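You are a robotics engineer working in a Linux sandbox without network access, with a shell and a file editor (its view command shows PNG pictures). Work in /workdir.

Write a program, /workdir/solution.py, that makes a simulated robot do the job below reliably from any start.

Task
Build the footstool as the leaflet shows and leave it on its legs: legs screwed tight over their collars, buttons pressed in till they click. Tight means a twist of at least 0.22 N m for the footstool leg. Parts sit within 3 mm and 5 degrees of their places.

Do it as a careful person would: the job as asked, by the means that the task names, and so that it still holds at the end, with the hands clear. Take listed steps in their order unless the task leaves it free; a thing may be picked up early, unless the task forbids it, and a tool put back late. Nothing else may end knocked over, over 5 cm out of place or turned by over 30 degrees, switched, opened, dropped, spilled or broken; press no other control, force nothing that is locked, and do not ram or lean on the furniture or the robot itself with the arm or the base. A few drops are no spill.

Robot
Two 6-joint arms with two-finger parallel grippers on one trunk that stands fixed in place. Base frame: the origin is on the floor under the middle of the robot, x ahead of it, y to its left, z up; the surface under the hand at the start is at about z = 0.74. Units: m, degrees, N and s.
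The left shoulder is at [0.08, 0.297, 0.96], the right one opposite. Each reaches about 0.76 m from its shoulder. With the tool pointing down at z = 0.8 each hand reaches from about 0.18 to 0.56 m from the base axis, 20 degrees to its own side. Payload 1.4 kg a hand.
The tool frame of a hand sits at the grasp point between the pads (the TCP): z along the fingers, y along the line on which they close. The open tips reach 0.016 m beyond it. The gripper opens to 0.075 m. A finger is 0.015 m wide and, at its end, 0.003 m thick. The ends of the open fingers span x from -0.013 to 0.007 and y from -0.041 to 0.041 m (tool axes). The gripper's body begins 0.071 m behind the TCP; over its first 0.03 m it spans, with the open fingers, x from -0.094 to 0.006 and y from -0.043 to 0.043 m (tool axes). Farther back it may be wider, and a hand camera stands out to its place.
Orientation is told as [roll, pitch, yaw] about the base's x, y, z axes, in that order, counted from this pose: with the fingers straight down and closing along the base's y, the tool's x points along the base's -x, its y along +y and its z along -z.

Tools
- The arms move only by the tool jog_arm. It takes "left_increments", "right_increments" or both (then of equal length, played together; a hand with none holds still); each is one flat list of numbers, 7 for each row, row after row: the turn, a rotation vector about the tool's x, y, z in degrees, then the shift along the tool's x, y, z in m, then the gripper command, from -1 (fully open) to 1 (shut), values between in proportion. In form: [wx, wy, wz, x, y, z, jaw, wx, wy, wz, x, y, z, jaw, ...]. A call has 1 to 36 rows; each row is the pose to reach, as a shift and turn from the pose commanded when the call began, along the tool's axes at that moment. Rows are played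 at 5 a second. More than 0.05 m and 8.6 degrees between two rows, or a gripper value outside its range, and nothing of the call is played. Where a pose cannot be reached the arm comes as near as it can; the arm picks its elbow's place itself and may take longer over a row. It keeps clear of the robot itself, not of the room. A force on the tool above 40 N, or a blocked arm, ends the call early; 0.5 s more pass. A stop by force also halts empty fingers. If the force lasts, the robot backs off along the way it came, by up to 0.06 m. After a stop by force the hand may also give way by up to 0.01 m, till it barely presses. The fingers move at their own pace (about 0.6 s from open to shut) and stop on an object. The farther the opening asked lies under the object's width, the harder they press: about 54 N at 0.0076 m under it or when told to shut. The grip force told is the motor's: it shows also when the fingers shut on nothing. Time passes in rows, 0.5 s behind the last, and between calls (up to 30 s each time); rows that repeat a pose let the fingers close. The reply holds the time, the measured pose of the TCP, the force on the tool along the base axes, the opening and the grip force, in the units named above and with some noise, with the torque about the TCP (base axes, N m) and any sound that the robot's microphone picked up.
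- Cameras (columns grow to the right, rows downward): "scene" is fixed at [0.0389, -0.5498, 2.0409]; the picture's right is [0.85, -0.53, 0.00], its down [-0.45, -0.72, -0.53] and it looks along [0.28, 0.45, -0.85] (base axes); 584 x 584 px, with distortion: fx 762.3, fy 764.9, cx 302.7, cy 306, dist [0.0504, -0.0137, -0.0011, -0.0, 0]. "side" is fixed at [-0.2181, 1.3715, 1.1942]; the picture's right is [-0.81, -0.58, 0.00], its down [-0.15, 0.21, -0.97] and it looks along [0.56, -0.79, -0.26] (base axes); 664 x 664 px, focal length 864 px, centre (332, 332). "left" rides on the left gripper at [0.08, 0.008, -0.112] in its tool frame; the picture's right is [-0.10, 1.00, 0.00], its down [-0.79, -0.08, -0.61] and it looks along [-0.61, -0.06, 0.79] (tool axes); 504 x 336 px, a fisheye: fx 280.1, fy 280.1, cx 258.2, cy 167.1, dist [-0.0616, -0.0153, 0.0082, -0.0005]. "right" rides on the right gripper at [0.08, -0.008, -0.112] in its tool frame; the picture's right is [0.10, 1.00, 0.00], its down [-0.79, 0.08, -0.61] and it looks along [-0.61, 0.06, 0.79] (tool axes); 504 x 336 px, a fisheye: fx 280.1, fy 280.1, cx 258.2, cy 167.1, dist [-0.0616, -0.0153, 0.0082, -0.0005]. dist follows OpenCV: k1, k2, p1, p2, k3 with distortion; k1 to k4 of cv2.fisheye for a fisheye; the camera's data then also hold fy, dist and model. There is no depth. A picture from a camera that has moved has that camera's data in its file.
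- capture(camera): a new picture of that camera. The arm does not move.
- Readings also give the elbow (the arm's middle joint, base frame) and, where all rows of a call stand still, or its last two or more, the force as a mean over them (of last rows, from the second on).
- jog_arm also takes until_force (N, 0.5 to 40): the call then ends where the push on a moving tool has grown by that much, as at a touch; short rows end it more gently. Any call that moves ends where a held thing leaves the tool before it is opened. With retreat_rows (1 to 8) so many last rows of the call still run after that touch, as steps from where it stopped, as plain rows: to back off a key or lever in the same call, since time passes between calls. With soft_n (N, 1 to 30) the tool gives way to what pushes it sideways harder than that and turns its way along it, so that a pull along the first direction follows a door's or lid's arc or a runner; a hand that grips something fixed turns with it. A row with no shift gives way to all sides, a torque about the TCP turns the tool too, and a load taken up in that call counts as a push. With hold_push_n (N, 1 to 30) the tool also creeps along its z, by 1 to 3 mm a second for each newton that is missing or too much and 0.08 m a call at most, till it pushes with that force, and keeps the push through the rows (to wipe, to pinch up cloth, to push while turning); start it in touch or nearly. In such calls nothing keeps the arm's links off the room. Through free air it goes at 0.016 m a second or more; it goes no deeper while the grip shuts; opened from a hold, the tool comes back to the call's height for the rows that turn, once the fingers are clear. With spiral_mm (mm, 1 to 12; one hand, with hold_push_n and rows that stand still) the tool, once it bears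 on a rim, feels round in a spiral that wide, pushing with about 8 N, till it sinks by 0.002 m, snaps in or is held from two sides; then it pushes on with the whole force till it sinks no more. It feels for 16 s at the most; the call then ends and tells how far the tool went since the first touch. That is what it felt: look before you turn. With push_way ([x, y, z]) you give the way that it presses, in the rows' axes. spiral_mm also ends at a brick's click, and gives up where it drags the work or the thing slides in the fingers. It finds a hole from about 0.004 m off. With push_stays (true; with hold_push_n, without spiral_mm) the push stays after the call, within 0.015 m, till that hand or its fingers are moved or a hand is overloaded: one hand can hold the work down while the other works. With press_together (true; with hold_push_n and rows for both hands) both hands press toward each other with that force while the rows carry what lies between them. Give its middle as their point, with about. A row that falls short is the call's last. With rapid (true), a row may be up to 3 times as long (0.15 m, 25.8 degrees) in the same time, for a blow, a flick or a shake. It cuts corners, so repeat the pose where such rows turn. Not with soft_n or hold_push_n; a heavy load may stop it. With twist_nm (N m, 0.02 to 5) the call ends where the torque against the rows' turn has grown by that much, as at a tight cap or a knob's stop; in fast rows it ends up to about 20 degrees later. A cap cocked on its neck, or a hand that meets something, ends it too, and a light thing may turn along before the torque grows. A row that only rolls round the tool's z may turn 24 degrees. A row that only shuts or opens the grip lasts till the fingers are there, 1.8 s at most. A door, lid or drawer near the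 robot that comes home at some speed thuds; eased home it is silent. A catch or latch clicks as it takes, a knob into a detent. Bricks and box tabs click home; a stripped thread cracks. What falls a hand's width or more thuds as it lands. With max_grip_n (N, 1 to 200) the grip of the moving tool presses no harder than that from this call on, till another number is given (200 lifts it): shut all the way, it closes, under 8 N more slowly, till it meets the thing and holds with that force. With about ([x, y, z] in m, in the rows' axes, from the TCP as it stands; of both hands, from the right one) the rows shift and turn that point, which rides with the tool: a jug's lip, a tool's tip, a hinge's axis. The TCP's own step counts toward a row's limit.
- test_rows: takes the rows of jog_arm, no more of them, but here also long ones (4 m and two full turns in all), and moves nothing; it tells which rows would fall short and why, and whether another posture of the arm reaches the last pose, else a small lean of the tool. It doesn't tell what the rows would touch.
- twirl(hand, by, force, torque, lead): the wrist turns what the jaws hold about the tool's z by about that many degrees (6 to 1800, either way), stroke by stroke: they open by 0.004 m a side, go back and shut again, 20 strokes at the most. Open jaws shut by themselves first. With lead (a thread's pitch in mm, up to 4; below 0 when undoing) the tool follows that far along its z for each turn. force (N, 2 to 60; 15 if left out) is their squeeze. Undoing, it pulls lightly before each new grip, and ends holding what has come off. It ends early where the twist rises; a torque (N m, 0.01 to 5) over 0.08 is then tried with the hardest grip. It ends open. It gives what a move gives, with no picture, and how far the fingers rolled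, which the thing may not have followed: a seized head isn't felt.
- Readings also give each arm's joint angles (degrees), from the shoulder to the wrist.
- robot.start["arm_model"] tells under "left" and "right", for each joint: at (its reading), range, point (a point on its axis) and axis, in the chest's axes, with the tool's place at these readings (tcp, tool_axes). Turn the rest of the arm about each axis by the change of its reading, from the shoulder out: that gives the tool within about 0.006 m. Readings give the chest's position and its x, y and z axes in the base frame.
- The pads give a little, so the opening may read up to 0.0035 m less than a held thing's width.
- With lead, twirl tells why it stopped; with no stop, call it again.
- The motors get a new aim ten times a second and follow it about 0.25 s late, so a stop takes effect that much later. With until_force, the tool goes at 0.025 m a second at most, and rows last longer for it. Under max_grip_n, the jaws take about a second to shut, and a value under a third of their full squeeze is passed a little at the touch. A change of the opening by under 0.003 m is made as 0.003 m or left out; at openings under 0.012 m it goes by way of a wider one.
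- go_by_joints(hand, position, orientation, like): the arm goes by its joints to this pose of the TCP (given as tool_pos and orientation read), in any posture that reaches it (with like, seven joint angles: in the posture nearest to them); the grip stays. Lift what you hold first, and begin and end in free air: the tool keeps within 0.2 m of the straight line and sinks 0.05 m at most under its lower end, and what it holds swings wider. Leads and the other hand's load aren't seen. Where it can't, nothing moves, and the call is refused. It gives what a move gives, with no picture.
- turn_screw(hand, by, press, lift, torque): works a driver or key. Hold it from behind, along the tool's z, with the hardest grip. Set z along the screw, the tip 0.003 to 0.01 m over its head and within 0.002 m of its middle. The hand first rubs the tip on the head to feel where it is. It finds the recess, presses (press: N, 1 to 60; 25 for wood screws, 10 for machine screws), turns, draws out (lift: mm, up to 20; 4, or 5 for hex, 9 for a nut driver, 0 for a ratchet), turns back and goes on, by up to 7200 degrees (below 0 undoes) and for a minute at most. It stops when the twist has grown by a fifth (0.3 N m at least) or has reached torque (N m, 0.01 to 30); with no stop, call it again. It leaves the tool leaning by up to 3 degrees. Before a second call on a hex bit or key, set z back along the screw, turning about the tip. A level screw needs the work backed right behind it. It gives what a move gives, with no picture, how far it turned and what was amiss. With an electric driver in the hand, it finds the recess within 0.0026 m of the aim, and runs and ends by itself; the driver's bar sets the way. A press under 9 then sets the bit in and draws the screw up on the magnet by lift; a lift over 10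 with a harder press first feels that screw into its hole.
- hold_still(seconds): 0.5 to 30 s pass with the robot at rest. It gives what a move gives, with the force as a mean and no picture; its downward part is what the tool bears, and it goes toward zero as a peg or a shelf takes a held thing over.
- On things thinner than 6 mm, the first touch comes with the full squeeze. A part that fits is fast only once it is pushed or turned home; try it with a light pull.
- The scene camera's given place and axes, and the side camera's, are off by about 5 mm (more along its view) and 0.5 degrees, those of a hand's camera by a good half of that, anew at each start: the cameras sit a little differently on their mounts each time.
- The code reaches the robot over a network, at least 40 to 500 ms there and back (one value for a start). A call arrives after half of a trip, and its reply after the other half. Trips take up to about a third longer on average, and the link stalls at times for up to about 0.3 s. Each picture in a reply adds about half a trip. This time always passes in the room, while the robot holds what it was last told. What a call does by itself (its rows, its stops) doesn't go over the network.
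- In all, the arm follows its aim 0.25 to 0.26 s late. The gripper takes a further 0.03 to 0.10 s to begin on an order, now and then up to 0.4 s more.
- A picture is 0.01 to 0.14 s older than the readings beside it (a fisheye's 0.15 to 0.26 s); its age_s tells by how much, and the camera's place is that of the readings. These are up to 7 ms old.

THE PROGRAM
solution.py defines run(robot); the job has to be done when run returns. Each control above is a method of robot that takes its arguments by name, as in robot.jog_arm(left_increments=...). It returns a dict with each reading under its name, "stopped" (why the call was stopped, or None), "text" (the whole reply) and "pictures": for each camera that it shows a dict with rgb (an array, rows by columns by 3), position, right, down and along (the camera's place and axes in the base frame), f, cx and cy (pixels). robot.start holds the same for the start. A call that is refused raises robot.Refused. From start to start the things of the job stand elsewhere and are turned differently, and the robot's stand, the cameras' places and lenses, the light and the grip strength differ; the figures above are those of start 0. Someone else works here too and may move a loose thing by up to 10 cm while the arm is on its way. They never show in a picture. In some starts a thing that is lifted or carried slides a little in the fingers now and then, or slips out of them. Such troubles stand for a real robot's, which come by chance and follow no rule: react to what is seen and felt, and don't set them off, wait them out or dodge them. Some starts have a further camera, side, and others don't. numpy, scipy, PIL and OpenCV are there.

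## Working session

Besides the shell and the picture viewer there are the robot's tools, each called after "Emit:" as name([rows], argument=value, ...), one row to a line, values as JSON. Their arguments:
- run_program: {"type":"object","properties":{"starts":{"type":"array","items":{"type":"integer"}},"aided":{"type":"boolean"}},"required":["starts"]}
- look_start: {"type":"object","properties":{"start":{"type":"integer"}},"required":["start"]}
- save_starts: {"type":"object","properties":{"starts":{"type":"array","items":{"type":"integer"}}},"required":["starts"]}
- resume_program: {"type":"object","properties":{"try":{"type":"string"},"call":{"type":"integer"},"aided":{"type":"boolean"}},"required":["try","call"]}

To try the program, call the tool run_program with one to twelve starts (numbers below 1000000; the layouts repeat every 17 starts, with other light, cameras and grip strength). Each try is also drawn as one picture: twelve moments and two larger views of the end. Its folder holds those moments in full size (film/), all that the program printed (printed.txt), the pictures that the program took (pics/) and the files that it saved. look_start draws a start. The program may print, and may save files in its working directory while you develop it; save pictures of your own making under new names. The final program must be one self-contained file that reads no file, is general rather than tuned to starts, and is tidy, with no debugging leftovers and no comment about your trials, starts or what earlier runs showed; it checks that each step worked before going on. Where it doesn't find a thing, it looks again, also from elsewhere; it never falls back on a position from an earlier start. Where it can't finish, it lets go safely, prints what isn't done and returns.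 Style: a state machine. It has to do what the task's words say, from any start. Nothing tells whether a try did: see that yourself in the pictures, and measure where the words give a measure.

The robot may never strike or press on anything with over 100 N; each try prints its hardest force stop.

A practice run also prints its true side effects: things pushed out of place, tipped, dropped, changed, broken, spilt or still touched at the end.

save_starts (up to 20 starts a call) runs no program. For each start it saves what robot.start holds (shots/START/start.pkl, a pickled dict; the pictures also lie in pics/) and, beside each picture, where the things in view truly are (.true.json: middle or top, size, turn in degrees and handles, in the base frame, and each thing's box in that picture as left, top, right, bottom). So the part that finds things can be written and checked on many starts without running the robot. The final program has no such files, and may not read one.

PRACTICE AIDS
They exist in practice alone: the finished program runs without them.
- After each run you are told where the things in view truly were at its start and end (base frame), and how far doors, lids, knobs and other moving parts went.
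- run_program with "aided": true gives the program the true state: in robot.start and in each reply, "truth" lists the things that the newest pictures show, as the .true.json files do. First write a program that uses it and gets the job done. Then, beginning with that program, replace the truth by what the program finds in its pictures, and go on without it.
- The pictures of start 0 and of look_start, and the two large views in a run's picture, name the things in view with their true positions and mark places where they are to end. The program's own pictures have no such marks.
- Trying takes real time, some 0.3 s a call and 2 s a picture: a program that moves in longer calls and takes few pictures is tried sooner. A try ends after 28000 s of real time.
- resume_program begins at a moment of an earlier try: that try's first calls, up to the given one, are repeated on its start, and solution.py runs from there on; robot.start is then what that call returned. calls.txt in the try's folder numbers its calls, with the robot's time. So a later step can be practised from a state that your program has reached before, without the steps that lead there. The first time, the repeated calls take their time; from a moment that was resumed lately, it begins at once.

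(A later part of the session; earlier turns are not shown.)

```bash
cd /workdir/dev/src; cat 00_head.py 05_parts.py
```

```text
"""Builds the buttoned footstool: collars, legs, turn over, slats, pad, buttons.

Poses are 4 x 4 matrices in the base frame. A hand's frame sits at the grasp point
and equals the base's axes when the fingers point down: x away from its camera,
y along the line on which the fingers close, z toward the wrist.
"""
import os
from typing import NamedTuple

os.environ.setdefault("OMP_NUM_THREADS", "1")
os.environ.setdefault("OPENBLAS_NUM_THREADS", "1")

import cv2
import numpy as np
from scipy.sparse.csgraph import dijkstra
from scipy.spatial.distance import cdist
from scipy.spatial.transform import Rotation

cv2.setNumThreads(1)

DEG = np.pi / 180
MM = 1e-3
TABLE = 0.74
OPEN = 0.075
X, Y, Z = np.eye(3)


class Trouble(Exception):
    """A step did not work out; the job looks again and goes on from what it sees."""


# ---------------------------------------------------------------- geometry

def turn(axis, angle):
    """Rotation matrices about the x, y or z axis (0, 1, 2) for one angle or many."""
    c, s = np.cos(angle), np.sin(angle)
    i, j = (axis + 1) % 3, (axis + 2) % 3
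    R = np.zeros(np.shape(angle) + (3, 3))
    R[..., axis, axis] = 1
    R[..., i, i] = R[..., j, j] = c
    R[..., j, i], R[..., i, j] = s, -s
    return R


def rx(angle):
    return turn(0, angle)


def ry(angle):
    return turn(1, angle)


def rz(angle):
    return turn(2, angle)


def rot(vector):
    return cv2.Rodrigues(np.array(vector, float))[0]


def rotvec(R):
    return Rotation.from_matrix(R).as_rotvec()


def norm(v):
    return np.sqrt(np.sum(np.square(v), -1))


def unit(v):
    return v / (norm(v)[..., None] + 1e-12)


def cross(a, b):
    a, b = np.asarray(a), np.asarray(b)
    return a[..., [1, 2, 0]] * b[..., [2, 0, 1]] - a[..., [2, 0, 1]] * b[..., [1, 2, 0]]


def wrap(angle, period=2 * np.pi):
    return (angle + period / 2) % period - period / 2


def pose(p=(0, 0, 0), R=np.eye(3)):
    T = np.zeros(np.broadcast_shapes(np.shape(p)[:-1], np.shape(R)[:-2]) + (4, 4))
    T[..., :3, :3], T[..., :3, 3], T[..., 3, 3] = R, p, 1
    return T


def inv(T):
    return np.linalg.inv(T)


def carry(T, points):
    """Points of a frame, seen from outside it."""
    return np.asarray(points, float) @ T[:3, :3].T + T[:3, 3]


def shifted(T, by):
    return pose(T[..., :3, 3] + by, T[..., :3, :3])


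def moved(T, twist):
    """The pose shifted by twist[:3] and turned about its own origin by twist[3:]."""
    return pose(T[:3, 3] + twist[:3], rot(twist[3:]) @ T[:3, :3])


def gap(A, B):
    """The twist that takes pose A to pose B."""
    return np.r_[B[:3, 3] - A[:3, 3], rotvec(B[:3, :3] @ A[:3, :3].T)]


def lever(arm):
    """Matrix that refers a twist to a point that lies this far from its own."""
    A = np.eye(6)
    A[:3, 3:] = cross(np.eye(3), arm).T
    return A


def heading(T):
    return np.arctan2(T[1, 0], T[0, 0])


def lean(T):
    return np.arccos(np.clip(T[..., 2, 2], -1, 1))


# ---------------------------------------------------------------- the arms as drawn

SIDE = {"left": 1.0, "right": -1.0}
ROOT = {name: np.array([0.06, 0.3 * sign, 0.96]) for name, sign in SIDE.items()}
LINKS = np.array([[0.02, 0, 0], [0, 0, 0.264], [0.245, 0, 0.06], [0, 0, -0.074],
                  [0, 0, 0], [-0.044, 0, -0.1663]])
JOINT_AXES = (2, 1, 1, 1, 0, 2)
JOINT_LOW = np.array([-140, -80, -66, -172, -83, -113]) * DEG
JOINT_HIGH = np.array([140, 113, 78, -5, 83, 113]) * DEG
TOOL_AXES = np.array([-1.0, 1.0, -1.0])


def chain(side, q):
    """Hand pose, and each joint's place, axis and link rotation, for one posture or many."""
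    q = np.asarray(q, float)
    p = np.broadcast_to(ROOT[side], q.shape[:-1] + (3,))
    R = np.eye(3)
    places, axes, links = [], [], []
    for j, axis in enumerate(JOINT_AXES):
        R = R @ turn(axis, q[..., j])
        places.append(p)
        axes.append(R[..., axis])
        links.append(R)
        p = p + R @ LINKS[j]
    return pose(p, R), np.stack(places, -2), np.stack(axes, -2), np.stack(links, -3)


def forward(side, q):
    return chain(side, q)[0]


def jacobian(side, q, point=None):
    T, places, axes, _ = chain(side, q)
    point = T[:3, 3] if point is None else point
    return np.vstack([cross(axes, point - places).T, axes.T])


def inverse(side, T):
    """Elbow-up joint angles for one hand pose or many; NaN where it is too far."""
    R = T[..., :3, :3]
    w = T[..., :3, 3] - R @ LINKS[5] - ROOT[side]
    swing = np.arctan2(w[..., 1], w[..., 0])
    M = rz(-swing) @ R
    pitch = np.arctan2(M[..., 0, 2], M[..., 2, 2])
    out = np.hypot(w[..., 0], w[..., 1]) - LINKS[0, 0] - LINKS[3, 2] * np.sin(pitch)
    up = w[..., 2] - LINKS[3, 2] * np.cos(pitch)
    upper, fore = norm(LINKS[1]), norm(LINKS[2])
    k = (out ** 2 + up ** 2 - upper ** 2 - fore ** 2) / (2 * upper * fore)
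    bend = np.arccos(np.where(np.abs(k) <= 1, k, np.nan))
    shoulder = np.arctan2(out, up) - np.arctan2(fore * np.sin(bend), upper + fore * k)
    elbow = bend - np.arctan2(LINKS[2, 0], LINKS[2, 2])
    return np.stack([swing, shoulder, elbow, pitch - shoulder - elbow,
                     np.arcsin(np.clip(-M[..., 1, 2], -1, 1)),
                     np.arctan2(M[..., 1, 0], M[..., 1, 1])], -1)


def joint_room(q):
    """How far a posture keeps from the nearest joint limit; below zero if out of reach."""
    # Near its straight end the elbow turns far for a little more reach.
    return np.nan_to_num(np.minimum((q - JOINT_LOW) * [1, 1, 0.4, 1, 1, 1], JOINT_HIGH - q).min(-1), nan=-1.0)


def weight_torques(side, q):
    """Roughly what the arm's own weight puts on each joint, in N m."""
    T, p, axes, _ = chain(side, q)
    torque = np.zeros(6)
    for mass, centre, joints in ((1.5, (p[1] + p[2]) / 2, 2), (1.0, (p[2] + p[3]) / 2, 3),
                                 (0.45, (p[3] + p[4]) / 2, 4), (0.4, p[4], 5),
                                 (0.7, p[4] - 0.07 * T[:3, 2], 6)):
        moment = cross(centre - p[:joints], -9.81 * mass * Z)
        torque[:joints] += np.sum(moment * axes[:joints], 1)
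    return torque


# ---------------------------------------------------------------- the arms as they are

class Errors:
    """How an arm and its camera differ from their readings: values found from pictures."""

    ZERO, FLEX, PLAY, HANG = slice(0, 6), slice(6, 12), slice(12, 18), slice(18, 24)
    STRAY, STAND, MOUNT = slice(24, 30), slice(30, 36), slice(36, 42)
    SIZE = 42
    USUAL = np.r_[np.zeros(6), 0, 0.05, 0, 0.5, 0.78, 0, -0.12, -0.06, -0.04, -0.03, -0.05, -0.09,
                  0, 0, 0, 0.12, 0.27, 0, np.zeros(6), 0, 0, 0, 0, -0.8, 0, np.zeros(6)] * DEG
    SPREAD = np.r_[np.r_[0.5, 0.6, 1.1, 3.2, 2.2, 2.5, 0.001, 0.05, 0.1, 0.25, 0.2, 0.001, [0.05] * 6,
                         0.001, 0.04, 0.001, 0.1, 0.12, 0.001,
                         0.06, 0.06, 0.06, 0.1, 0.12, 0.15] * DEG,
                   [30 * MM] * 3, np.r_[0.25, 0.45, 0.1] * DEG,
                   [2.5 * MM] * 3, [0.3 * DEG] * 3]

    def __init__(self, side, mount):
        self.side = side
        self.drawn_mount = mount
        self.values, self.spread = self.USUAL.copy(), self.SPREAD.copy()
        self.last_seen = np.zeros(6)

    def correct(self, step):
        self.values = self.values + step

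    def joint_effects(self, q, slack, load):
        torque = weight_torques(self.side, q) + load
        return np.hstack([np.eye(6), np.diag(torque), np.diag(slack),
                          np.diag(np.tanh(torque / 0.15)), np.eye(6)])

    def stand(self):
        root = pose(ROOT[self.side])
        return moved(root, self.values[self.STAND]) @ inv(root)

    def mount(self):
        return moved(self.drawn_mount, self.values[self.MOUNT])

    def joints(self, q, slack, load=0.0):
        return q + self.joint_effects(q, slack, load) @ self.values[:30]

    def readings(self, posture, slack, load):
        q = posture - self.values[self.ZERO]
        return q + posture - self.joints(q, slack, load)

    def hand(self, q, slack, load=0.0):
        return self.stand() @ forward(self.side, self.joints(q, slack, load))

    def camera(self, q, slack, load=0.0):
        """The camera's pose, and the twist that each value gives it."""
        hand = self.hand(q, slack, load)
        camera = hand @ self.mount()
        eye = camera[:3, 3]
        effects = np.hstack([jacobian(self.side, self.joints(q, slack, load), eye)
                             @ self.joint_effects(q, slack, load),
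                             lever(eye - ROOT[self.side]), np.kron(np.eye(2), hand[:3, :3])])
        return camera, effects

    def hand_effects(self, point, *posture):
        """The twist about a point that each value gives the hand."""
        camera, effects = self.camera(*posture)
        effects[:, self.MOUNT] = 0
        return lever(point - camera[:3, 3]) @ effects


# ---------------------------------------------------------------- the parts

class Solid:
    """A convex body, given by its faces and a ball that holds it."""

    def __init__(self, corners, normals):
        self.corners = np.asarray(corners, float)
        self.normals = unit(np.asarray(normals, float))
        self.levels = (self.corners @ self.normals.T).max(0)
        self.middle = self.corners.mean(0)
        self.radius = norm(self.corners - self.middle).max()

    def distance(self, P):
        return (P @ self.normals.T - self.levels).max(-1)

    def hides(self, eye, P, margin):
        """Whether the lines from the eye to the points pass through the body."""
        start = self.normals @ eye - self.levels - margin
        slope = (P - eye) @ self.normals.T
        at = -start / np.where(np.abs(slope) < 1e-9, 1e-9, slope)
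        enter = np.where(slope <= -1e-9, at, 0).max(-1)
        leave = np.where(slope > -1e-9, at, 1).min(-1)
        return np.maximum(enter, 0) < np.minimum(leave, 1 - (2 * MM + 3 * max(margin, 0)) / norm(P - eye))


def ring(count):
    angle = (np.arange(count) + 0.5) * 2 * np.pi / count
    return np.stack([np.cos(angle), np.sin(angle), np.zeros(count)], 1)


def grid(xs, ys, zs):
    return np.stack(np.meshgrid(xs, ys, zs, indexing="ij"), -1).reshape(-1, 3).astype(float)


def block(xs, ys, zs):
    ways = grid([-1, 0, 1], [-1, 0, 1], [-1, 0, 1])
    return Solid(grid(xs, ys, zs), ways[norm(ways) > 0])


def cone(low, high, r_low, r_high, at=(0, 0, 0)):
    round_ = ring(20)
    return Solid(np.vstack([round_ * r_low + low * Z, round_ * r_high + high * Z]) + at,
                 np.vstack([round_ + Z * (r_low - r_high) / (high - low), Z, -Z]))


def edge(points, face, other_face, rounding=0.0):
    """Points of an edge, a row each: place, the normals of the two faces, radius of rounding."""
    points = np.asarray(points, float)
    return np.hstack([points, np.broadcast_to(face, points.shape),
                      np.broadcast_to(other_face, points.shape), np.full((len(points), 1), rounding)])


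def straight(a, b, face, other_face, rounding=0.0, step=0.007):
    count = max(2, int(norm(np.subtract(b, a)) / step))
    return edge(np.linspace(a, b, 2 * count + 1)[1::2], face, other_face, rounding)


def rim(radius, z, face, count=40, rounding=0.0):
    return edge(ring(count) * radius + z * Z, face, ring(count), rounding)


def block_edges(xs, ys, zs, rounding=0.0, step=0.007):
    ends = np.array([xs, ys, zs]) + [rounding, -rounding]
    rows = []
    for i, j, k in ((0, 1, 2), (1, 2, 0), (2, 0, 1)):
        for m, n in np.ndindex(2, 2):
            line = np.zeros((2, 3))
            line[:, i], line[:, j], line[:, k] = ends[i], ends[j, m], ends[k, n]
            rows.append(straight(*line, np.eye(3)[j] * (2 * m - 1), np.eye(3)[k] * (2 * n - 1),
                                 rounding, step))
    return np.vstack(rows)


class Shape:
    """What a kind of part looks like and what room it takes."""

    def __init__(self, name, colour, solids, edges, holes=(), hole_radius=0.0, taper=None, blurred=None):
        self.name, self.colour, self.solids, self.edges = name, colour, solids, np.vstack(edges)
        self.holes, self.hole_radius = np.array(holes, float).reshape(-1, 3), hole_radius
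        self.taper, self.blurred = taper, blurred
        self.corners = np.vstack([solid.corners for solid in solids])
        self.radius = norm(self.corners).max()
        self.foot = self.corners[:, 2].min() * Z
        self.skin = self.skin_points()

    def skin_points(self):
        """A few points along the edges and sides, to stand for the part while it is carried."""
        P, a, b, rounding = np.split(self.edges, [3, 6, 9], 1)
        P = P + (a + b) * rounding
        if self.taper:
            low, high, r_low, r_high = self.taper
            return np.vstack(np.linspace(ring(8) * r_low + low * Z, ring(8) * r_high + high * Z, 6))
        return P[::3]

    def distance(self, P):
        return np.min([solid.distance(P) for solid in self.solids], 0)

    def outline(self, eye):
        """The edge points that face an eye, the way across each edge, and which lie on the contour."""
        # Where a disc's side is only a few pixels wide, the disc looks thinner than it is.
        thin = self.blurred and norm(eye[:2]) / norm(eye) ** 2 < 3.0
        P, a, b, rounding = np.split(np.vstack(self.blurred) if thin else self.edges, [3, 6, 9], 1)
        sight = unit(eye - P)
        front_a, front_b = np.sum(a * sight, 1), np.sum(b * sight, 1)
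        contour = (front_a > 0) != (front_b > 0)
        crease = (np.minimum(front_a, front_b) > 0.2) & (rounding[:, 0] < 1.5 * MM)
        out = unit(cross(cross(a, b), sight))
        out *= np.sign(np.sum(out * (a + b), 1))[:, None]
        shown = contour | crease
        P = P + np.where(contour[:, None], out, unit(a + b)) * rounding
        P, out, contour = P[shown], out[shown], contour[shown]
        if self.taper:
            low, high, r_low, r_high = self.taper
            slope = (r_high - r_low) / (high - low)
            k = (r_low + slope * (eye[2] - low)) / (norm(eye[:2]) + 1e-9)
            if abs(k) < 0.9:
                z = np.linspace(low, high, 41)[1::2, None]
                for angle in np.arctan2(eye[1], eye[0]) + np.arccos(k) * np.array([1, -1]):
                    way = rz(angle)[:, 0]
                    P = np.vstack([P, way * (r_low + slope * (z - low)) + z * Z])
                    out = np.vstack([out, np.tile(unit(way - slope * Z), (len(z), 1))])
                    contour = np.r_[contour, np.ones(len(z), bool)]
        return P, out, contour


def both(half):
    return [-half, half]


# The frame's own z points up when the stool stands on its legs.
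FRAME_HALF = 0.0125
BOLT_LENGTH = 0.02
BOLTS = grid(both(0.118), both(0.078), [-FRAME_HALF])
NOTCH_X, NOTCH_HALF, NOTCH_END, NOTCH_FLOOR = 0.05, 0.0205, 0.0805, 0.0005


def frame_shape():
    thick, bevel = both(FRAME_HALF), 0.8 * MM
    x, y, z = 0.1 + bevel, 0.06 + bevel, FRAME_HALF - bevel
    solids = [block([s * 0.1, s * 0.14], both(0.1), thick) for s in (1, -1)]
    edges = [block_edges(both(0.14), both(0.1), thick, bevel, 0.005)]
    inner, outer = NOTCH_X - NOTCH_HALF, NOTCH_X + NOTCH_HALF
    for s in (1, -1):
        solids += [block(both(0.14), [s * 0.06, s * 0.1], [-FRAME_HALF, NOTCH_FLOOR]),
                   block(both(0.14), [s * NOTCH_END, s * 0.1], thick)]
        edges.append(straight([-0.1, s * y, -z], [0.1, s * y, -z], -Z, -s * Y, bevel))
        for up in (1, -1):
            edges.append(straight([s * x, -0.06, up * z], [s * x, 0.06, up * z], up * Z, -s * X, bevel))
        for a, b in ((-0.1, -outer), (-inner, inner), (outer, 0.1)):
            solids.append(block([a, b], [s * 0.06, s * 0.1], thick))
            edges.append(straight([a, s * y, z], [b, s * y, z], Z, -s * Y, bevel))
    solids += [cone(-BOLT_LENGTH, 0, 0.004, 0.004, bolt) for bolt in BOLTS]
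    return Shape("frame", "wood", solids, edges)


def slab(name, colour, x, y, z, rounding, **more):
    return Shape(name, colour, [block(both(x), both(y), both(z))],
                 [block_edges(both(x), both(y), both(z), rounding)], **more)


FRAME = frame_shape()
SLAT = slab("slat", "wood", 0.02, 0.08, 0.0055, 1.2 * MM)
PAD = slab("pad", "yellow", 0.1495, 0.11, 0.0235, 0.005, hole_radius=0.0045,
           holes=grid(np.linspace(-0.095, 0.095, 4), both(0.04), [0.0235]))
RACK = slab("button rack", "walnut", 0.0512, 0.0997, 0.009, 1.2 * MM)
COLLAR = Shape("collar", "brass", [cone(-0.004, 0.004, 0.021, 0.021)],
               [rim(0.0211, 0.004, Z), rim(0.0211, -0.004, -Z)],
               blurred=[rim(0.0211, 0.004, Z), rim(0.0211, 0.004, -Z)])
LEG = Shape("leg", "wood", [cone(-0.065, 0.065, 0.02, 0.0125)],
            [rim(0.0168, -0.062, -Z, 28, 0.003), rim(0.0095, 0.0623, Z, 28, 0.003)],
            taper=(-0.065, 0.065, 0.02, 0.0125))
BUTTON = Shape("button", "yellow", [cone(-0.004, 0.004, 0.013, 0.013), cone(-0.018, 0, 0.003, 0.003)],
               [rim(0.0125, 0.0035, Z, 40, 0.0005), rim(0.0125, -0.0035, -Z, 40, 0.0005)],
               blurred=[rim(0.0111, 0.0, Z, 40, 0.002), rim(0.0109, -0.002, -Z, 40, 0.002)])


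class Part:
    """A thing on the table. Its pose is its own, or counted from the part or hand that bears it."""

    def __init__(self, shape, T):
        self.shape, self.local, self.bearer = shape, T, None
        self.misses = self.mishaps = 0
        self.fast, self.turned = False, 0.0

    def base(self):
        return np.eye(4) if self.bearer is None else self.bearer.pose

    @property
    def pose(self):
        return self.base() @ self.local

    @property
    def place(self):
        return self.pose[:3, 3]

    def correct(self, step):
        if step.any():
            self.local = moved(self.local, step)

    def __repr__(self):
        return f"{self.shape.name} at {np.round(self.place, 3).tolist()}"


# ---------------------------------------------------------------- the gripper as its camera sees it

# In mm, for the left hand fully open; the right hand is its mirror image.
FINGER_LINES = (
    (-1, [[-7.5, -37.5, -13.1], [-1.3, -37.5, -16.5], [8.5, -37.5, -10.8], [19, -37.5, 2.7],
          [27.4, -37.5, 14.8], [46, -37.5, 43.8]]),
    (-1, [[-7, -39.7, -14.1], [-7, -44.5, 12.2], [-7, -62.2, 56.4], [-7, -62.1, 61.8], [42.9, -61.1, 63]]),
    (1, [[-8.2, 37.5, -11.2], [-0.4, 37.5, -14.7], [10, 37.5, -9], [25.8, 37.5, 9], [36.1, 37.5, 33.8]]),
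    (1, [[-7, 40, -13.1], [-7, 45, 12.8], [-7, 60.2, 50.6], [-7, 60.4, 71.1], [47.5, 65.6, 67]]),
    (1, [[-7, 24.7, 64.2], [-7, 5.7, 64.3], [-7, 3, 65.3]]),
    (0, [[-0.2, -37, 71.1], [-0.8, -21.1, 71.1], [0.7, 1.4, 71.1]]))
GRIPPER_PATCHES = (
    (-1, FINGER_LINES[0][1] + [[60, -37.5, 66]] + FINGER_LINES[1][1][::-1]),
    (-1, [[-13.8, -37.5, 66.9], [-7.5, -37.5, -13.1]] + FINGER_LINES[1][1]),
    (1, FINGER_LINES[2][1] + [[60, 37.5, 66]] + FINGER_LINES[3][1][::-1]),
    (1, [[-16.9, 37.5, 71.2], [-8.2, 37.5, -11.2]] + FINGER_LINES[3][1]),
    (1, [[-7, 2.5, 64], [-7, 60, 64], [20, 60, 80], [20, 2.5, 80]]),
    (0, [[-1, -40, 71], [-1, 50, 71], [20, 72, 100], [20, 72, 130], [20, -60, 130], [20, -60, 100]]))


def on_gripper(side, opening, finger, corners, step, closed=False):
    """Points along a line on the gripper, in the hand's frame."""
    corners = np.array(corners + corners[:1] * closed) * MM
    points = np.vstack([np.linspace(a, b, int(norm(b - a) / step) + 1, endpoint=False)
                        for a, b in zip(corners, corners[1:])] + [corners[-1]])
    return (points + Y * finger * (opening - OPEN) / 2) * [1, SIDE[side], 1]
```

```bash
cd /workdir/dev/src; cat 10_view.py 20_belief.py 25_trace.py
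```

```text
# ---------------------------------------------------------------- pictures

class View:
    """A picture of a hand's fisheye camera, with the posture in which it was taken."""

    def __init__(self, picture, arm):
        self.rgb = np.asarray(picture["rgb"])[..., :3].astype(np.uint8)
        self.focal = np.array([picture["f"], picture.get("fy", picture["f"])], float)
        self.centre = np.array([picture["cx"], picture["cy"]], float)
        self.bulge = np.r_[np.array(picture["dist"], float)[3::-1], 1.0]
        self.arm, self.seen, self.missed = arm, set(), set()
        self.posture = (arm.q.copy(), arm.slack.copy(), arm.load_torques())
        self.opening = arm.opening
        self.smooth = cv2.GaussianBlur(np.float32(self.rgb), (0, 0), 0.7)
        self.locate()
        self.mask_gripper(3 if arm.errors.values[Errors.MOUNT].any() else 12)
        level = np.log(self.smooth + 4)
        grey = level[cv2.erode(self.gripper, disc(25)) > 0]
        grey = grey[grey[:, 1] >= np.median(grey[:, 1])]
        arm.greys.append(np.median(grey - grey[:, 1:2], 0))
        self.colours = colour_maps(level, np.median(arm.greys[-12:], 0))

    def locate(self):
        self.pose, self.effects = self.arm.errors.camera(*self.posture)

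    def mask_gripper(self, margin):
        mask = np.zeros(self.rgb.shape[:2], np.uint8)
        to_camera = inv(self.arm.errors.mount())
        for finger, corners in GRIPPER_PATCHES:
            points = on_gripper(self.arm.side, self.opening, finger, corners, 0.008, closed=True)
            cv2.fillPoly(mask, [np.round(self.lens(carry(to_camera, points))).astype(np.int32)], 1)
        self.gripper = cv2.dilate(mask, disc(2 * margin + 1))

    def shows(self, colour, pixels):
        return sample(self.colours[colour], pixels) / np.float32(255)

    def free(self, pixels, margin=3):
        """Whether these pixels are in the picture and not behind the gripper."""
        return self.inside(pixels, margin) & (sample(self.gripper, pixels, cv2.INTER_NEAREST) == 0)

    def lens(self, P):
        """Pixels of points given in the camera's frame."""
        r = np.hypot(P[..., 0], P[..., 1]) + 1e-12
        angle = np.minimum(np.arctan2(r, P[..., 2]), 1.5)
        scale = angle * np.polyval(self.bulge, angle ** 2) / r
        return P[..., :2] * scale[..., None] * self.focal + self.centre

    def project(self, P):
        return self.lens((np.asarray(P) - self.pose[:3, 3]) @ self.pose[:3, :3])

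    def slopes(self, P, origin):
        """Pixels of points, and how they move under a twist of the points about an origin."""
        U = self.project(P[:, None] + 1e-6 * np.eye(4, 3, -1))
        G = (U[:, 1:] - U[:, :1]).transpose(0, 2, 1) / 1e-6
        return U[:, 0], np.concatenate([G, cross((P - origin)[:, None], G)], -1)

    def rays(self, pixels):
        d = (np.asarray(pixels, float) - self.centre) / self.focal
        r = norm(d) + 1e-12
        angle = r
        for _ in range(8):
            angle = r / np.polyval(self.bulge, angle ** 2)
        rays = np.concatenate([d * (np.sin(angle) / r)[..., None], np.cos(angle)[..., None]], -1)
        return rays @ self.pose[:3, :3].T

    def on_level(self, pixels, z):
        rays = self.rays(pixels)
        reach = (z - self.pose[2, 3]) / np.minimum(rays[..., 2], -1e-3)
        return self.pose[:3, 3] + rays * reach[..., None]

    def inside(self, pixels, margin=3):
        rows, columns = self.rgb.shape[:2]
        u, v = pixels[..., 0], pixels[..., 1]
        return ((u > margin) & (u < columns - 1 - margin) & (v > margin) & (v < rows - 1 - margin)
                & (norm((pixels - self.centre) / self.focal) < 0.93 - margin / self.focal[0]))


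def sample(image, pixels, method=cv2.INTER_LINEAR):
    shape = pixels.shape[:-1]
    if not pixels.size:
        return np.zeros(shape + image.shape[2:], image.dtype)
    where = pixels.reshape(-1, shape[-1] if shape else 1, 2).astype(np.float32)
    return cv2.remap(image, where, None, method, borderMode=cv2.BORDER_REPLICATE).reshape(shape + image.shape[2:])


def ramp(value, zero, one):
    return np.clip((value - zero) / (one - zero), 0, 1)


def colour_maps(level, grey):
    """How much each pixel looks like each of the parts' materials, from 0 to 255."""
    r, g, b = (level - grey).transpose(2, 0, 1)
    green = 2 * g - r - b
    warm = np.maximum(ramp(r - b, -0.03, 0.2) * ramp(r - g, -0.2, -0.1), ramp(level[..., 0], 5.28, 5.4))
    maps = {"warm": warm,
            "table": (1 - warm) * ramp(b - r, 0.08, 0.2) * ramp(b - g, 0, 0.08),
            "walnut": warm * ramp(green, 0.04, -0.02),
            "wood": warm * ramp(green, -0.06, 0.02) * ramp(green, 0.42, 0.3),
            "brass": warm * ramp(green, 0.15, 0.28) * ramp(green, 0.75, 0.6),
            "yellow": warm * ramp(green, 0.35, 0.6)}
    return {name: np.uint8(255 * share) for name, share in maps.items()}


def disc(size):
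    return cv2.getStructuringElement(cv2.MORPH_ELLIPSE, (size, size))


def patches(mask, least, most):
    """The connected patches of a mask that keep off its rim: window, own mask, area."""
    count, labels, stats, _ = cv2.connectedComponentsWithStats(mask.astype(np.uint8))
    for i in range(1, count):
        x, y, w, h, area = stats[i]
        if (least <= area <= most and x >= 4 and y >= 4
                and x + w <= mask.shape[1] - 4 and y + h <= mask.shape[0] - 4):
            window = np.s_[y - 4:y + h + 4, x - 4:x + w + 4]
            yield window, (labels[window] == i).astype(np.uint8), area


def centroid(window, weights):
    v, u = np.mgrid[window]
    return np.array([np.sum(weights * u), np.sum(weights * v)]) / weights.sum()


def dark_dots(rgb):
    """Middles of small dark spots in warm-coloured surfaces: the holes of the parts."""
    rgb = np.float32(rgb)
    red = cv2.GaussianBlur(rgb[..., 0], (0, 0), 0.5)
    depth = 1 - (red + 4) / (cv2.morphologyEx(red, cv2.MORPH_CLOSE, disc(17)) + 4)
    found = []
    for window, own, area in patches(depth > 0.3, 4, 260):
        h, w = np.array(own.shape) - 8
        if max(w, h) > 3 * min(w, h) or area < 0.5 * w * h or depth[window][own > 0].max() < 0.42:
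            continue
        near = cv2.dilate(own, np.ones((3, 3)))
        ring = cv2.dilate(own, disc(7)) > near
        r, _, b = rgb[window][ring].T
        if np.percentile((r - b) / (r + b + 8), 10) > 0.03 and np.mean(depth[window][ring] > 0.3) < 0.05:
            found.append(centroid(window, np.clip(depth[window] - 0.15, 0, 0.5) * near))
    return np.array(found).reshape(-1, 2)


def yellow_ovals(rgb):
    """Middles of whole yellow ovals: the heads of the buttons."""
    r, g, b = rgb.transpose(2, 0, 1)
    mask = ((g - b - 0.5 * np.abs(r - g)) / (g + 10) > 0.3) & (g > 40)
    found = []
    for window, own, _ in patches(mask, 60, 3000):
        outline = max(cv2.findContours(own, cv2.RETR_EXTERNAL, cv2.CHAIN_APPROX_NONE)[0], key=len)
        width, length = cv2.fitEllipse(outline)[1]
        if abs(cv2.contourArea(outline) / (np.pi * width * length / 4 + 1e-9) - 1) < 0.04:
            found.append(centroid(window, own))
    return np.array(found).reshape(-1, 2)


# ---------------------------------------------------------------- joint estimate

class Belief:
    """A Kalman filter over items (arm errors, landmarks, parts) that can each be corrected."""

    def __init__(self):
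        self.index = {}
        self.P = np.zeros((0, 0))

    def forget(self, item, spread):
        """Enter an item, or make it uncertain again and unrelated to the others."""
        spread = np.asarray(spread, float)
        if item not in self.index:
            self.index[item] = np.arange(len(spread)) + len(self.P)
            self.P = np.pad(self.P, (0, len(spread)))
        i = self.index[item]
        self.P[i, :] = self.P[:, i] = 0
        self.P[i, i] = spread ** 2

    def drop(self, items):
        for item in items:
            del self.index[item]
        kept = np.concatenate(list(self.index.values()))
        self.P = self.P[np.ix_(kept, kept)]
        self.index = {item: np.searchsorted(kept, i) for item, i in self.index.items()}

    def blur(self, item, covariance):
        self.P[np.ix_(self.index[item], self.index[item])] += covariance

    def fade(self, item, part, kept, spread):
        i = self.index[item][part]
        self.P[i, :] *= kept[:, None]
        self.P[:, i] *= kept
        self.P[i, i] += (1 - kept ** 2) * spread ** 2

    def effects(self, pieces):
        H = np.zeros((len(pieces[0][1]), len(self.P)))
        for item, matrix in pieces:
            H[:, self.index[item]] += matrix
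        return H

    def update(self, H, misfit):
        """Take in measurements whose noise has been scaled to one."""
        HP = H @ self.P
        gain = np.linalg.solve(HP @ H.T + np.eye(len(H)), HP).T
        step = gain @ misfit
        self.P = self.P - gain @ HP
        self.P = (self.P + self.P.T) / 2
        for item, i in self.index.items():
            item.correct(step[i])

    def enter_posture(self, view):
        """What no model of the arm explains holds only near the posture where it was seen."""
        errors, q = view.arm.errors, view.posture[0]
        way = np.abs(q - errors.last_seen)
        kept = 0.97 * np.exp(-way / (6 * DEG) - norm(way) / (40 * DEG))
        self.fade(errors, Errors.STRAY, kept, Errors.SPREAD[Errors.STRAY])
        errors.values[Errors.STRAY] *= kept
        errors.last_seen = q


class Landmark:
    """A hole or a button's head, as a point."""

    LEVELS = {"dot": (TABLE + 0.018, 0.018), "oval": (TABLE + 0.0185, 0.003)}

    def __init__(self, kind, place):
        self.kind, self.place, self.sightings = kind, place, 0

    def correct(self, step):
        self.place = self.place + step


def best_pairing(expected, S, found, allowed, credit):
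    """The set of (expected, found) pairs that is most likely taken together."""
    count = len(expected)
    own = np.arange(count)

    def merits(mean, cov):
        blocks = cov.reshape(count, 2, count, 2)[own, :, own]
        d = found[None] - mean.reshape(-1, 1, 2)
        distance = np.einsum("lfi,lij,lfj->lf", d, np.linalg.inv(blocks), d)
        merit = (credit - np.log(np.linalg.det(blocks)) / 2)[:, None] - distance / 2
        return np.where(allowed & (distance < 14), merit, -np.inf)

    first = merits(expected.ravel(), S)
    best, best_total, tried = [], 0.0, set()
    for flat in np.argsort(-first, axis=None)[:60]:
        pair = np.unravel_index(flat, first.shape)
        if pair in tried or not np.isfinite(first[pair]):
            continue
        mean, cov, merit, pairs, total = expected.ravel(), S, first, [], 0.0
        while merit[pair] > 0 or not pairs:
            pairs.append(pair)
            total += merit[pair]
            i = slice(2 * pair[0], 2 * pair[0] + 2)
            gain = cov[:, i] @ np.linalg.inv(cov[i, i] + 1e-3 * np.eye(2))
            mean, cov = mean + gain @ (found[pair[1]] - mean[i]), cov - gain @ cov[i]
            merit = merits(mean, cov)
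            merit[[a for a, _ in pairs]] = merit[:, [b for _, b in pairs]] = -np.inf
            pair = np.unravel_index(merit.argmax(), merit.shape)
        tried.update(pairs)
        if total > best_total:
            best, best_total = pairs, total
    return best


def robust_step(J, misfit, noise, prior, offset, scale):
    """Least squares that discounts misfits beyond the scale. Gives the step and the weights."""
    step = np.zeros(J.shape[1])
    for _ in range(4):
        weights = 1 / (noise ** 2 * (1 + ((misfit - J @ step) / scale) ** 2) ** 2)
        step = np.linalg.solve(J.T @ (J * weights[:, None]) + prior, J.T @ (weights * misfit) - prior @ offset)
    return step, weights


def find_mount(arm, views):
    """Find how the camera sits on the hand from the fingers' outline, which all its views share."""
    def steepness(view):
        level = np.log(np.float32(view.rgb) + 10)
        return np.hypot(cv2.Sobel(level, -1, 1, 0), cv2.Sobel(level, -1, 0, 1)).mean(2)

    outline = np.median([steepness(view) for view in views], 0)
    lines = [on_gripper(arm.side, OPEN, finger, corners, 0.002) for finger, corners in FINGER_LINES]
    points = np.vstack([(line[1:] + line[:-1]) / 2 for line in lines])
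    along = np.vstack([np.diff(line, axis=0) for line in lines])
    errors, view = arm.errors, views[0]
    prior = np.diag(Errors.SPREAD[Errors.MOUNT] ** -2)
    for reach in (16, 12, 8, 5, 3, 2, 2):
        view.pose = errors.mount()
        pixels, G = view.slopes(points, view.pose[:3, 3])
        across = unit(np.einsum("nij,nj->ni", G[:, :, :3], along))[:, ::-1] * [1, -1]
        offsets = np.arange(-reach, reach + 0.01, 0.1)
        profile = sample(outline, pixels[:, None] + across[:, None] * offsets[:, None], cv2.INTER_CUBIC)
        misfit = offsets[(profile * np.exp(-(offsets / reach) ** 2 / 4.5)).argmax(1)]
        errors.values[Errors.MOUNT] += robust_step(-np.einsum("ni,nij->nj", across, G), misfit, 1.5, prior,
                                                   errors.values[Errors.MOUNT], reach / 1.5)[0]
    if np.median(np.abs(misfit)) < 0.6:
        errors.spread[Errors.MOUNT] = [0.5 * MM] * 3 + [0.15 * DEG] * 3
    else:
        errors.values[Errors.MOUNT] = 0
    for view in views:
        view.locate()
        view.mask_gripper(3)


def calibrate(belief, views):
    """Find the arms' errors from the holes and buttons that the views have in common."""
    marks, noise = [], 0.7

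    def expect(view, some):
        pixels, G = view.slopes(np.array([m.place for m in some]), view.pose[:3, 3])
        return pixels, np.vstack([belief.effects([(view.arm.errors, -g @ view.effects), (m, g[:, :3])])
                                  for m, g in zip(some, G)])

    def take_in(view, some, seen):
        if some:
            pixels, H = expect(view, some)
            belief.update(H / noise, (seen - pixels).ravel() / noise)
            view.locate()
            for mark in some:
                mark.sightings += 1

    for view in views:
        belief.enter_posture(view)
        view.locate()
        dots = dark_dots(view.rgb)
        ovals = [o for o in yellow_ovals(view.smooth) if np.all(norm(dots - o) > 6)]
        found = np.vstack([dots, *ovals])
        kinds = np.array(["dot"] * len(dots) + ["oval"] * len(ovals))
        places = view.on_level(found, TABLE + 0.018)
        keep = (view.free(found) & (norm(places - view.pose[:3, 3]) < 0.62)
                & (places[:, 0] < 0.8) & (places[:, 0] > 0.12))
        found, kinds = found[keep], kinds[keep]
        shown = [m for m in marks if view.inside(view.project(m.place), -25)]
        pairs = []
        if shown and len(found):
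            pixels, H = expect(view, shown)
            pairs = best_pairing(pixels, H @ belief.P @ H.T + noise ** 2 * np.eye(len(H)), found,
                                 np.array([m.kind for m in shown])[:, None] == kinds,
                                 np.array([7.0 if m.sightings > 1 else 5.5 for m in shown]))
            if len(pairs) < 3:
                pairs = []
            take_in(view, [shown[a] for a, _ in pairs], found[[b for _, b in pairs]])
        if pairs or len(marks) < 8:
            fresh = sorted(set(range(len(found))) - {b for _, b in pairs})
            new = [Landmark(kinds[b], view.on_level(found[b], Landmark.LEVELS[kinds[b]][0]))
                   for b in fresh]
            for mark in new:
                belief.forget(mark, [0.2, 0.2, Landmark.LEVELS[mark.kind][1]])
            take_in(view, new, found[fresh])
            marks += new
        view.paired = len(pairs)  # DEV
    for view in views:
        view.locate()
    belief.drop(marks)
    return [mark for mark in marks if mark.sightings > 1]


# ---------------------------------------------------------------- fitting a part's outline to a picture

def hidden(eye, P, bodies, margin):
    """Whether points lie behind any of these bodies, each a shape with its pose."""
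    behind = np.zeros(len(P), bool)
    sight = unit(P - eye)
    for shape, T in bodies:
        near = ~behind & (norm(cross(T[:3, 3] - eye, sight)) < shape.radius + margin)
        if near.any():
            back = inv(T)
            own_eye, points = carry(back, eye), carry(back, P[near])
            behind[near] = np.any([solid.hides(own_eye, points, margin) for solid in shape.solids], 0)
    return behind


class Trace:
    """The outline that a shape should show at a pose, and how it must move to match the picture."""

    NOISE = 0.55

    def __init__(self, view, shape, T, others):
        self.view, self.shape, self.start, self.others = view, shape, T, others
        self.twist, self.swell = np.zeros(6), 0.0
        self.match = self.foreign = self.bare = 0.0
        self.draw()

    def draw(self):
        """Work out the visible outline at the pose reached so far."""
        view, T = self.view, moved(self.start, self.twist)
        eye = view.pose[:3, 3]
        P, out, contour = self.shape.outline(carry(inv(T), eye))
        own = ~hidden(carry(inv(T), eye), P, [(self.shape, np.eye(4))] * (self.shape is FRAME), -0.2 * MM)
        world = carry(T, P)
        shown = own & view.free(view.project(world))
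        shown[shown] = ~hidden(eye, world[shown], self.others, 1.5 * MM)
        self.share = (shown & contour).sum() / max(1, (own & contour).sum())
        self.points, self.out, self.contour = P[shown], out[shown], contour[shown]
        holes = self.shape.holes[~hidden(eye, carry(T, self.shape.holes), self.others, 4 * MM)]
        self.holes = holes[unit(eye - carry(T, holes)) @ T[:3, 2] > 0.3]

    def linear(self):
        """Pixels of the outline, the way across it there, and how far a twist moves it that way."""
        T = moved(self.start, self.twist)
        P, out = carry(T, self.points), self.out @ T[:3, :3].T
        pixels, G = self.view.slopes(P, T[:3, 3])
        along = np.einsum("nij,nj->ni", G[:, :, :3], cross(out, P - self.view.pose[:3, 3]))
        across = unit(along)[:, ::-1] * [1, -1]
        across *= np.sign(np.einsum("ni,nij,nj->n", across, G[:, :, :3], out))[:, None]
        return pixels, across, np.einsum("ni,nij->nj", across, G), G.mean(0)

    def slide(self, spread):
        """Shift the whole outline to where the part's colour fills it best."""
        pixels, across, _, G = self.linear()
        S = G @ spread @ G.T + np.eye(2)
        reach = min(45.0, 3.5 * np.sqrt(np.linalg.eigvalsh(S)[1]))
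        some = np.flatnonzero(self.contour)[::1 + self.contour.sum() // 50]
        shifts = grid(*[np.linspace(-reach, reach, 2 * int(reach / 1.5) + 1)] * 2, [0])[:, :2]
        colours = self.view.colours
        image = (np.float32(colours["warm"]) + colours[self.shape.colour]) / 510
        inner, outer = (sample(image, shifts[:, None] + pixels[some] + k * across[some]) for k in (-2, 2))
        merit = (inner - outer).mean(1) - 0.012 * np.einsum("ni,ij,nj->n", shifts, np.linalg.inv(S), shifts)
        self.twist = spread @ G.T @ np.linalg.solve(S, shifts[merit.argmax()])

    def edges(self, pixels, across, reach):
        """How far across the outline the likeliest edge lies at each point, and how clear it is."""
        offsets = np.arange(-reach - 1.5, reach + 1.51, 0.5)
        spots = pixels[:, None] + across[:, None] * offsets[:, None]
        rgb = sample(self.view.smooth, spots, cv2.INTER_CUBIC)
        change = (rgb[:, 3:] - rgb[:, :-3]) / 1.5
        cooling = np.maximum(0, change @ [-0.6, -0.4, 0.85]) * self.contour[:, None]
        strength = norm(change) / 1.7 + 2 * cooling
        offsets = offsets[1:-4] + 0.75
        before, here, after = strength[:, :-2], strength[:, 1:-1], strength[:, 2:]
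        clear = np.minimum(here / (rgb[:, 2:-3].mean(2) + 25), 0.25) / 0.25
        if reach > 3:
            warm = self.view.shows("warm", spots)
            clear = clear * (0.5 + 0.5 * (warm[:, :-5] - warm[:, 5:]))
        clear = clear * (here >= before) * (here > after) * self.view.free(spots[:, 2:-3], 1)
        best = np.arange(len(pixels)), (clear * np.exp(-(offsets / reach) ** 2)).argmax(1)
        between = (after - before)[best] / (2 * here - before - after + 1e-6)[best].clip(1e-6) / 4
        return offsets[best[1]] + np.clip(between, -0.25, 0.25), ramp(clear[best], 0.08, 0.4)

    def hole_misfits(self):
        """For the holes that show as dark spots: how a twist moves them, and how far off they are."""
        T, radius = moved(self.start, self.twist), self.shape.hole_radius
        patch = grid(*[np.linspace(-2.2, 2.2, 23) * radius] * 2, [0])
        rows, misfits = [np.zeros((0, 6))], [np.zeros(0)]
        for hole in self.holes:
            spots = self.view.project(carry(T, hole + patch))
            if self.view.free(spots).all():
                red = sample(self.view.smooth, spots)[:, 0] + 4
                dark = np.clip(0.72 - red / np.median(red), 0, 0.3)
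                if dark.sum() > 3 and dark[norm(patch) > 2.1 * radius].sum() < 0.03 * dark.sum():
                    pixels, G = self.view.slopes(carry(T, [hole, hole + dark @ patch / dark.sum()]), T[:3, 3])
                    rows.append(G[0])
                    misfits.append(pixels[1] - pixels[0])
        return np.vstack(rows), np.concatenate(misfits)

    def fit(self, spread):
        """Fit the pose, which is known beforehand to within this covariance. Tells if it matches."""
        if self.contour.sum() < 8:
            return False
        self.slide(spread)
        prior = np.linalg.inv(np.pad(spread + 1e-9 * np.eye(6), (0, 1)) + np.diag([0] * 6 + [0.2 ** 2]))
        for reach in (8, 5, 3, 2, 1.5) if self.shape.radius > 0.03 else (4, 3, 2, 1.5):
            if reach > 2:
                self.draw()
            if self.contour.sum() < 8:
                return False
            pixels, across, J, _ = self.linear()
            misfit, clear = self.edges(pixels + across * (self.swell * self.contour)[:, None], across, reach)
            crowding = np.sum(norm(pixels[:, None] - pixels) < 3, 1)
            trust = clear * np.where(self.contour, 1, 0.4 * (reach < 3)) / crowding + 1e-9
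            J, noise, count = np.c_[J, self.contour], self.NOISE / np.sqrt(trust), len(pixels)
            if reach < 3:
                rows, more = self.hole_misfits()
                J, misfit = np.vstack([J, np.pad(rows, ((0, 0), (0, 1)))]), np.r_[misfit, more]
                noise = np.r_[noise * (3 if self.shape is PAD else 1), np.full(len(more), 0.25)]
            step, weights = robust_step(J, misfit, noise * max(1, reach / 2), prior,
                                        np.r_[self.twist, self.swell], reach * 0.7)
            self.twist, self.swell = self.twist + step[:6], self.swell + step[6]
        self.left = (misfit - J @ step)[:count]
        inside = self.view.shows("table", pixels - 2.5 * across)[self.contour] < 0.5
        self.match = np.mean(inside & ((np.abs(self.left) < 1) & (clear > 0.1))[self.contour])
        self.bare = 1 - inside.mean()
        self.foreign = np.mean(self.view.shows("warm", pixels - 2.5 * across)[self.contour] < 0.35)
        self.summarise(J, weights, misfit - J @ step)
        return self.match > 0.55 and self.foreign < 0.35

    def summarise(self, J, weights, left):
        """Boil the fit down to six measurements of the twist, each with a noise of one."""
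        info = J.T @ (J * weights[:, None])
        pull = J.T @ (weights * (left + J @ np.r_[self.twist, self.swell]))
        share = info[:6, 6] / (info[6, 6] + 0.2 ** -2)
        info, pull = info[:6, :6] - np.outer(share, info[6, :6]), pull[:6] - share * pull[6]
        blur = 0.12 * norm(self.start[:3, 3] - self.view.pose[:3, 3]) / self.view.focal[0] + 0.08 * MM
        floor = np.repeat([blur, blur / self.shape.radius], 3)
        strengths, ways = np.linalg.eigh(info * np.outer(floor, floor))
        strengths = np.maximum(strengths, 1e-9)
        gain = np.sqrt(strengths / (1 + strengths))
        self.rows = gain[:, None] * ways.T / floor
        self.misfit = gain * (ways.T @ (pull * floor)) / strengths
```

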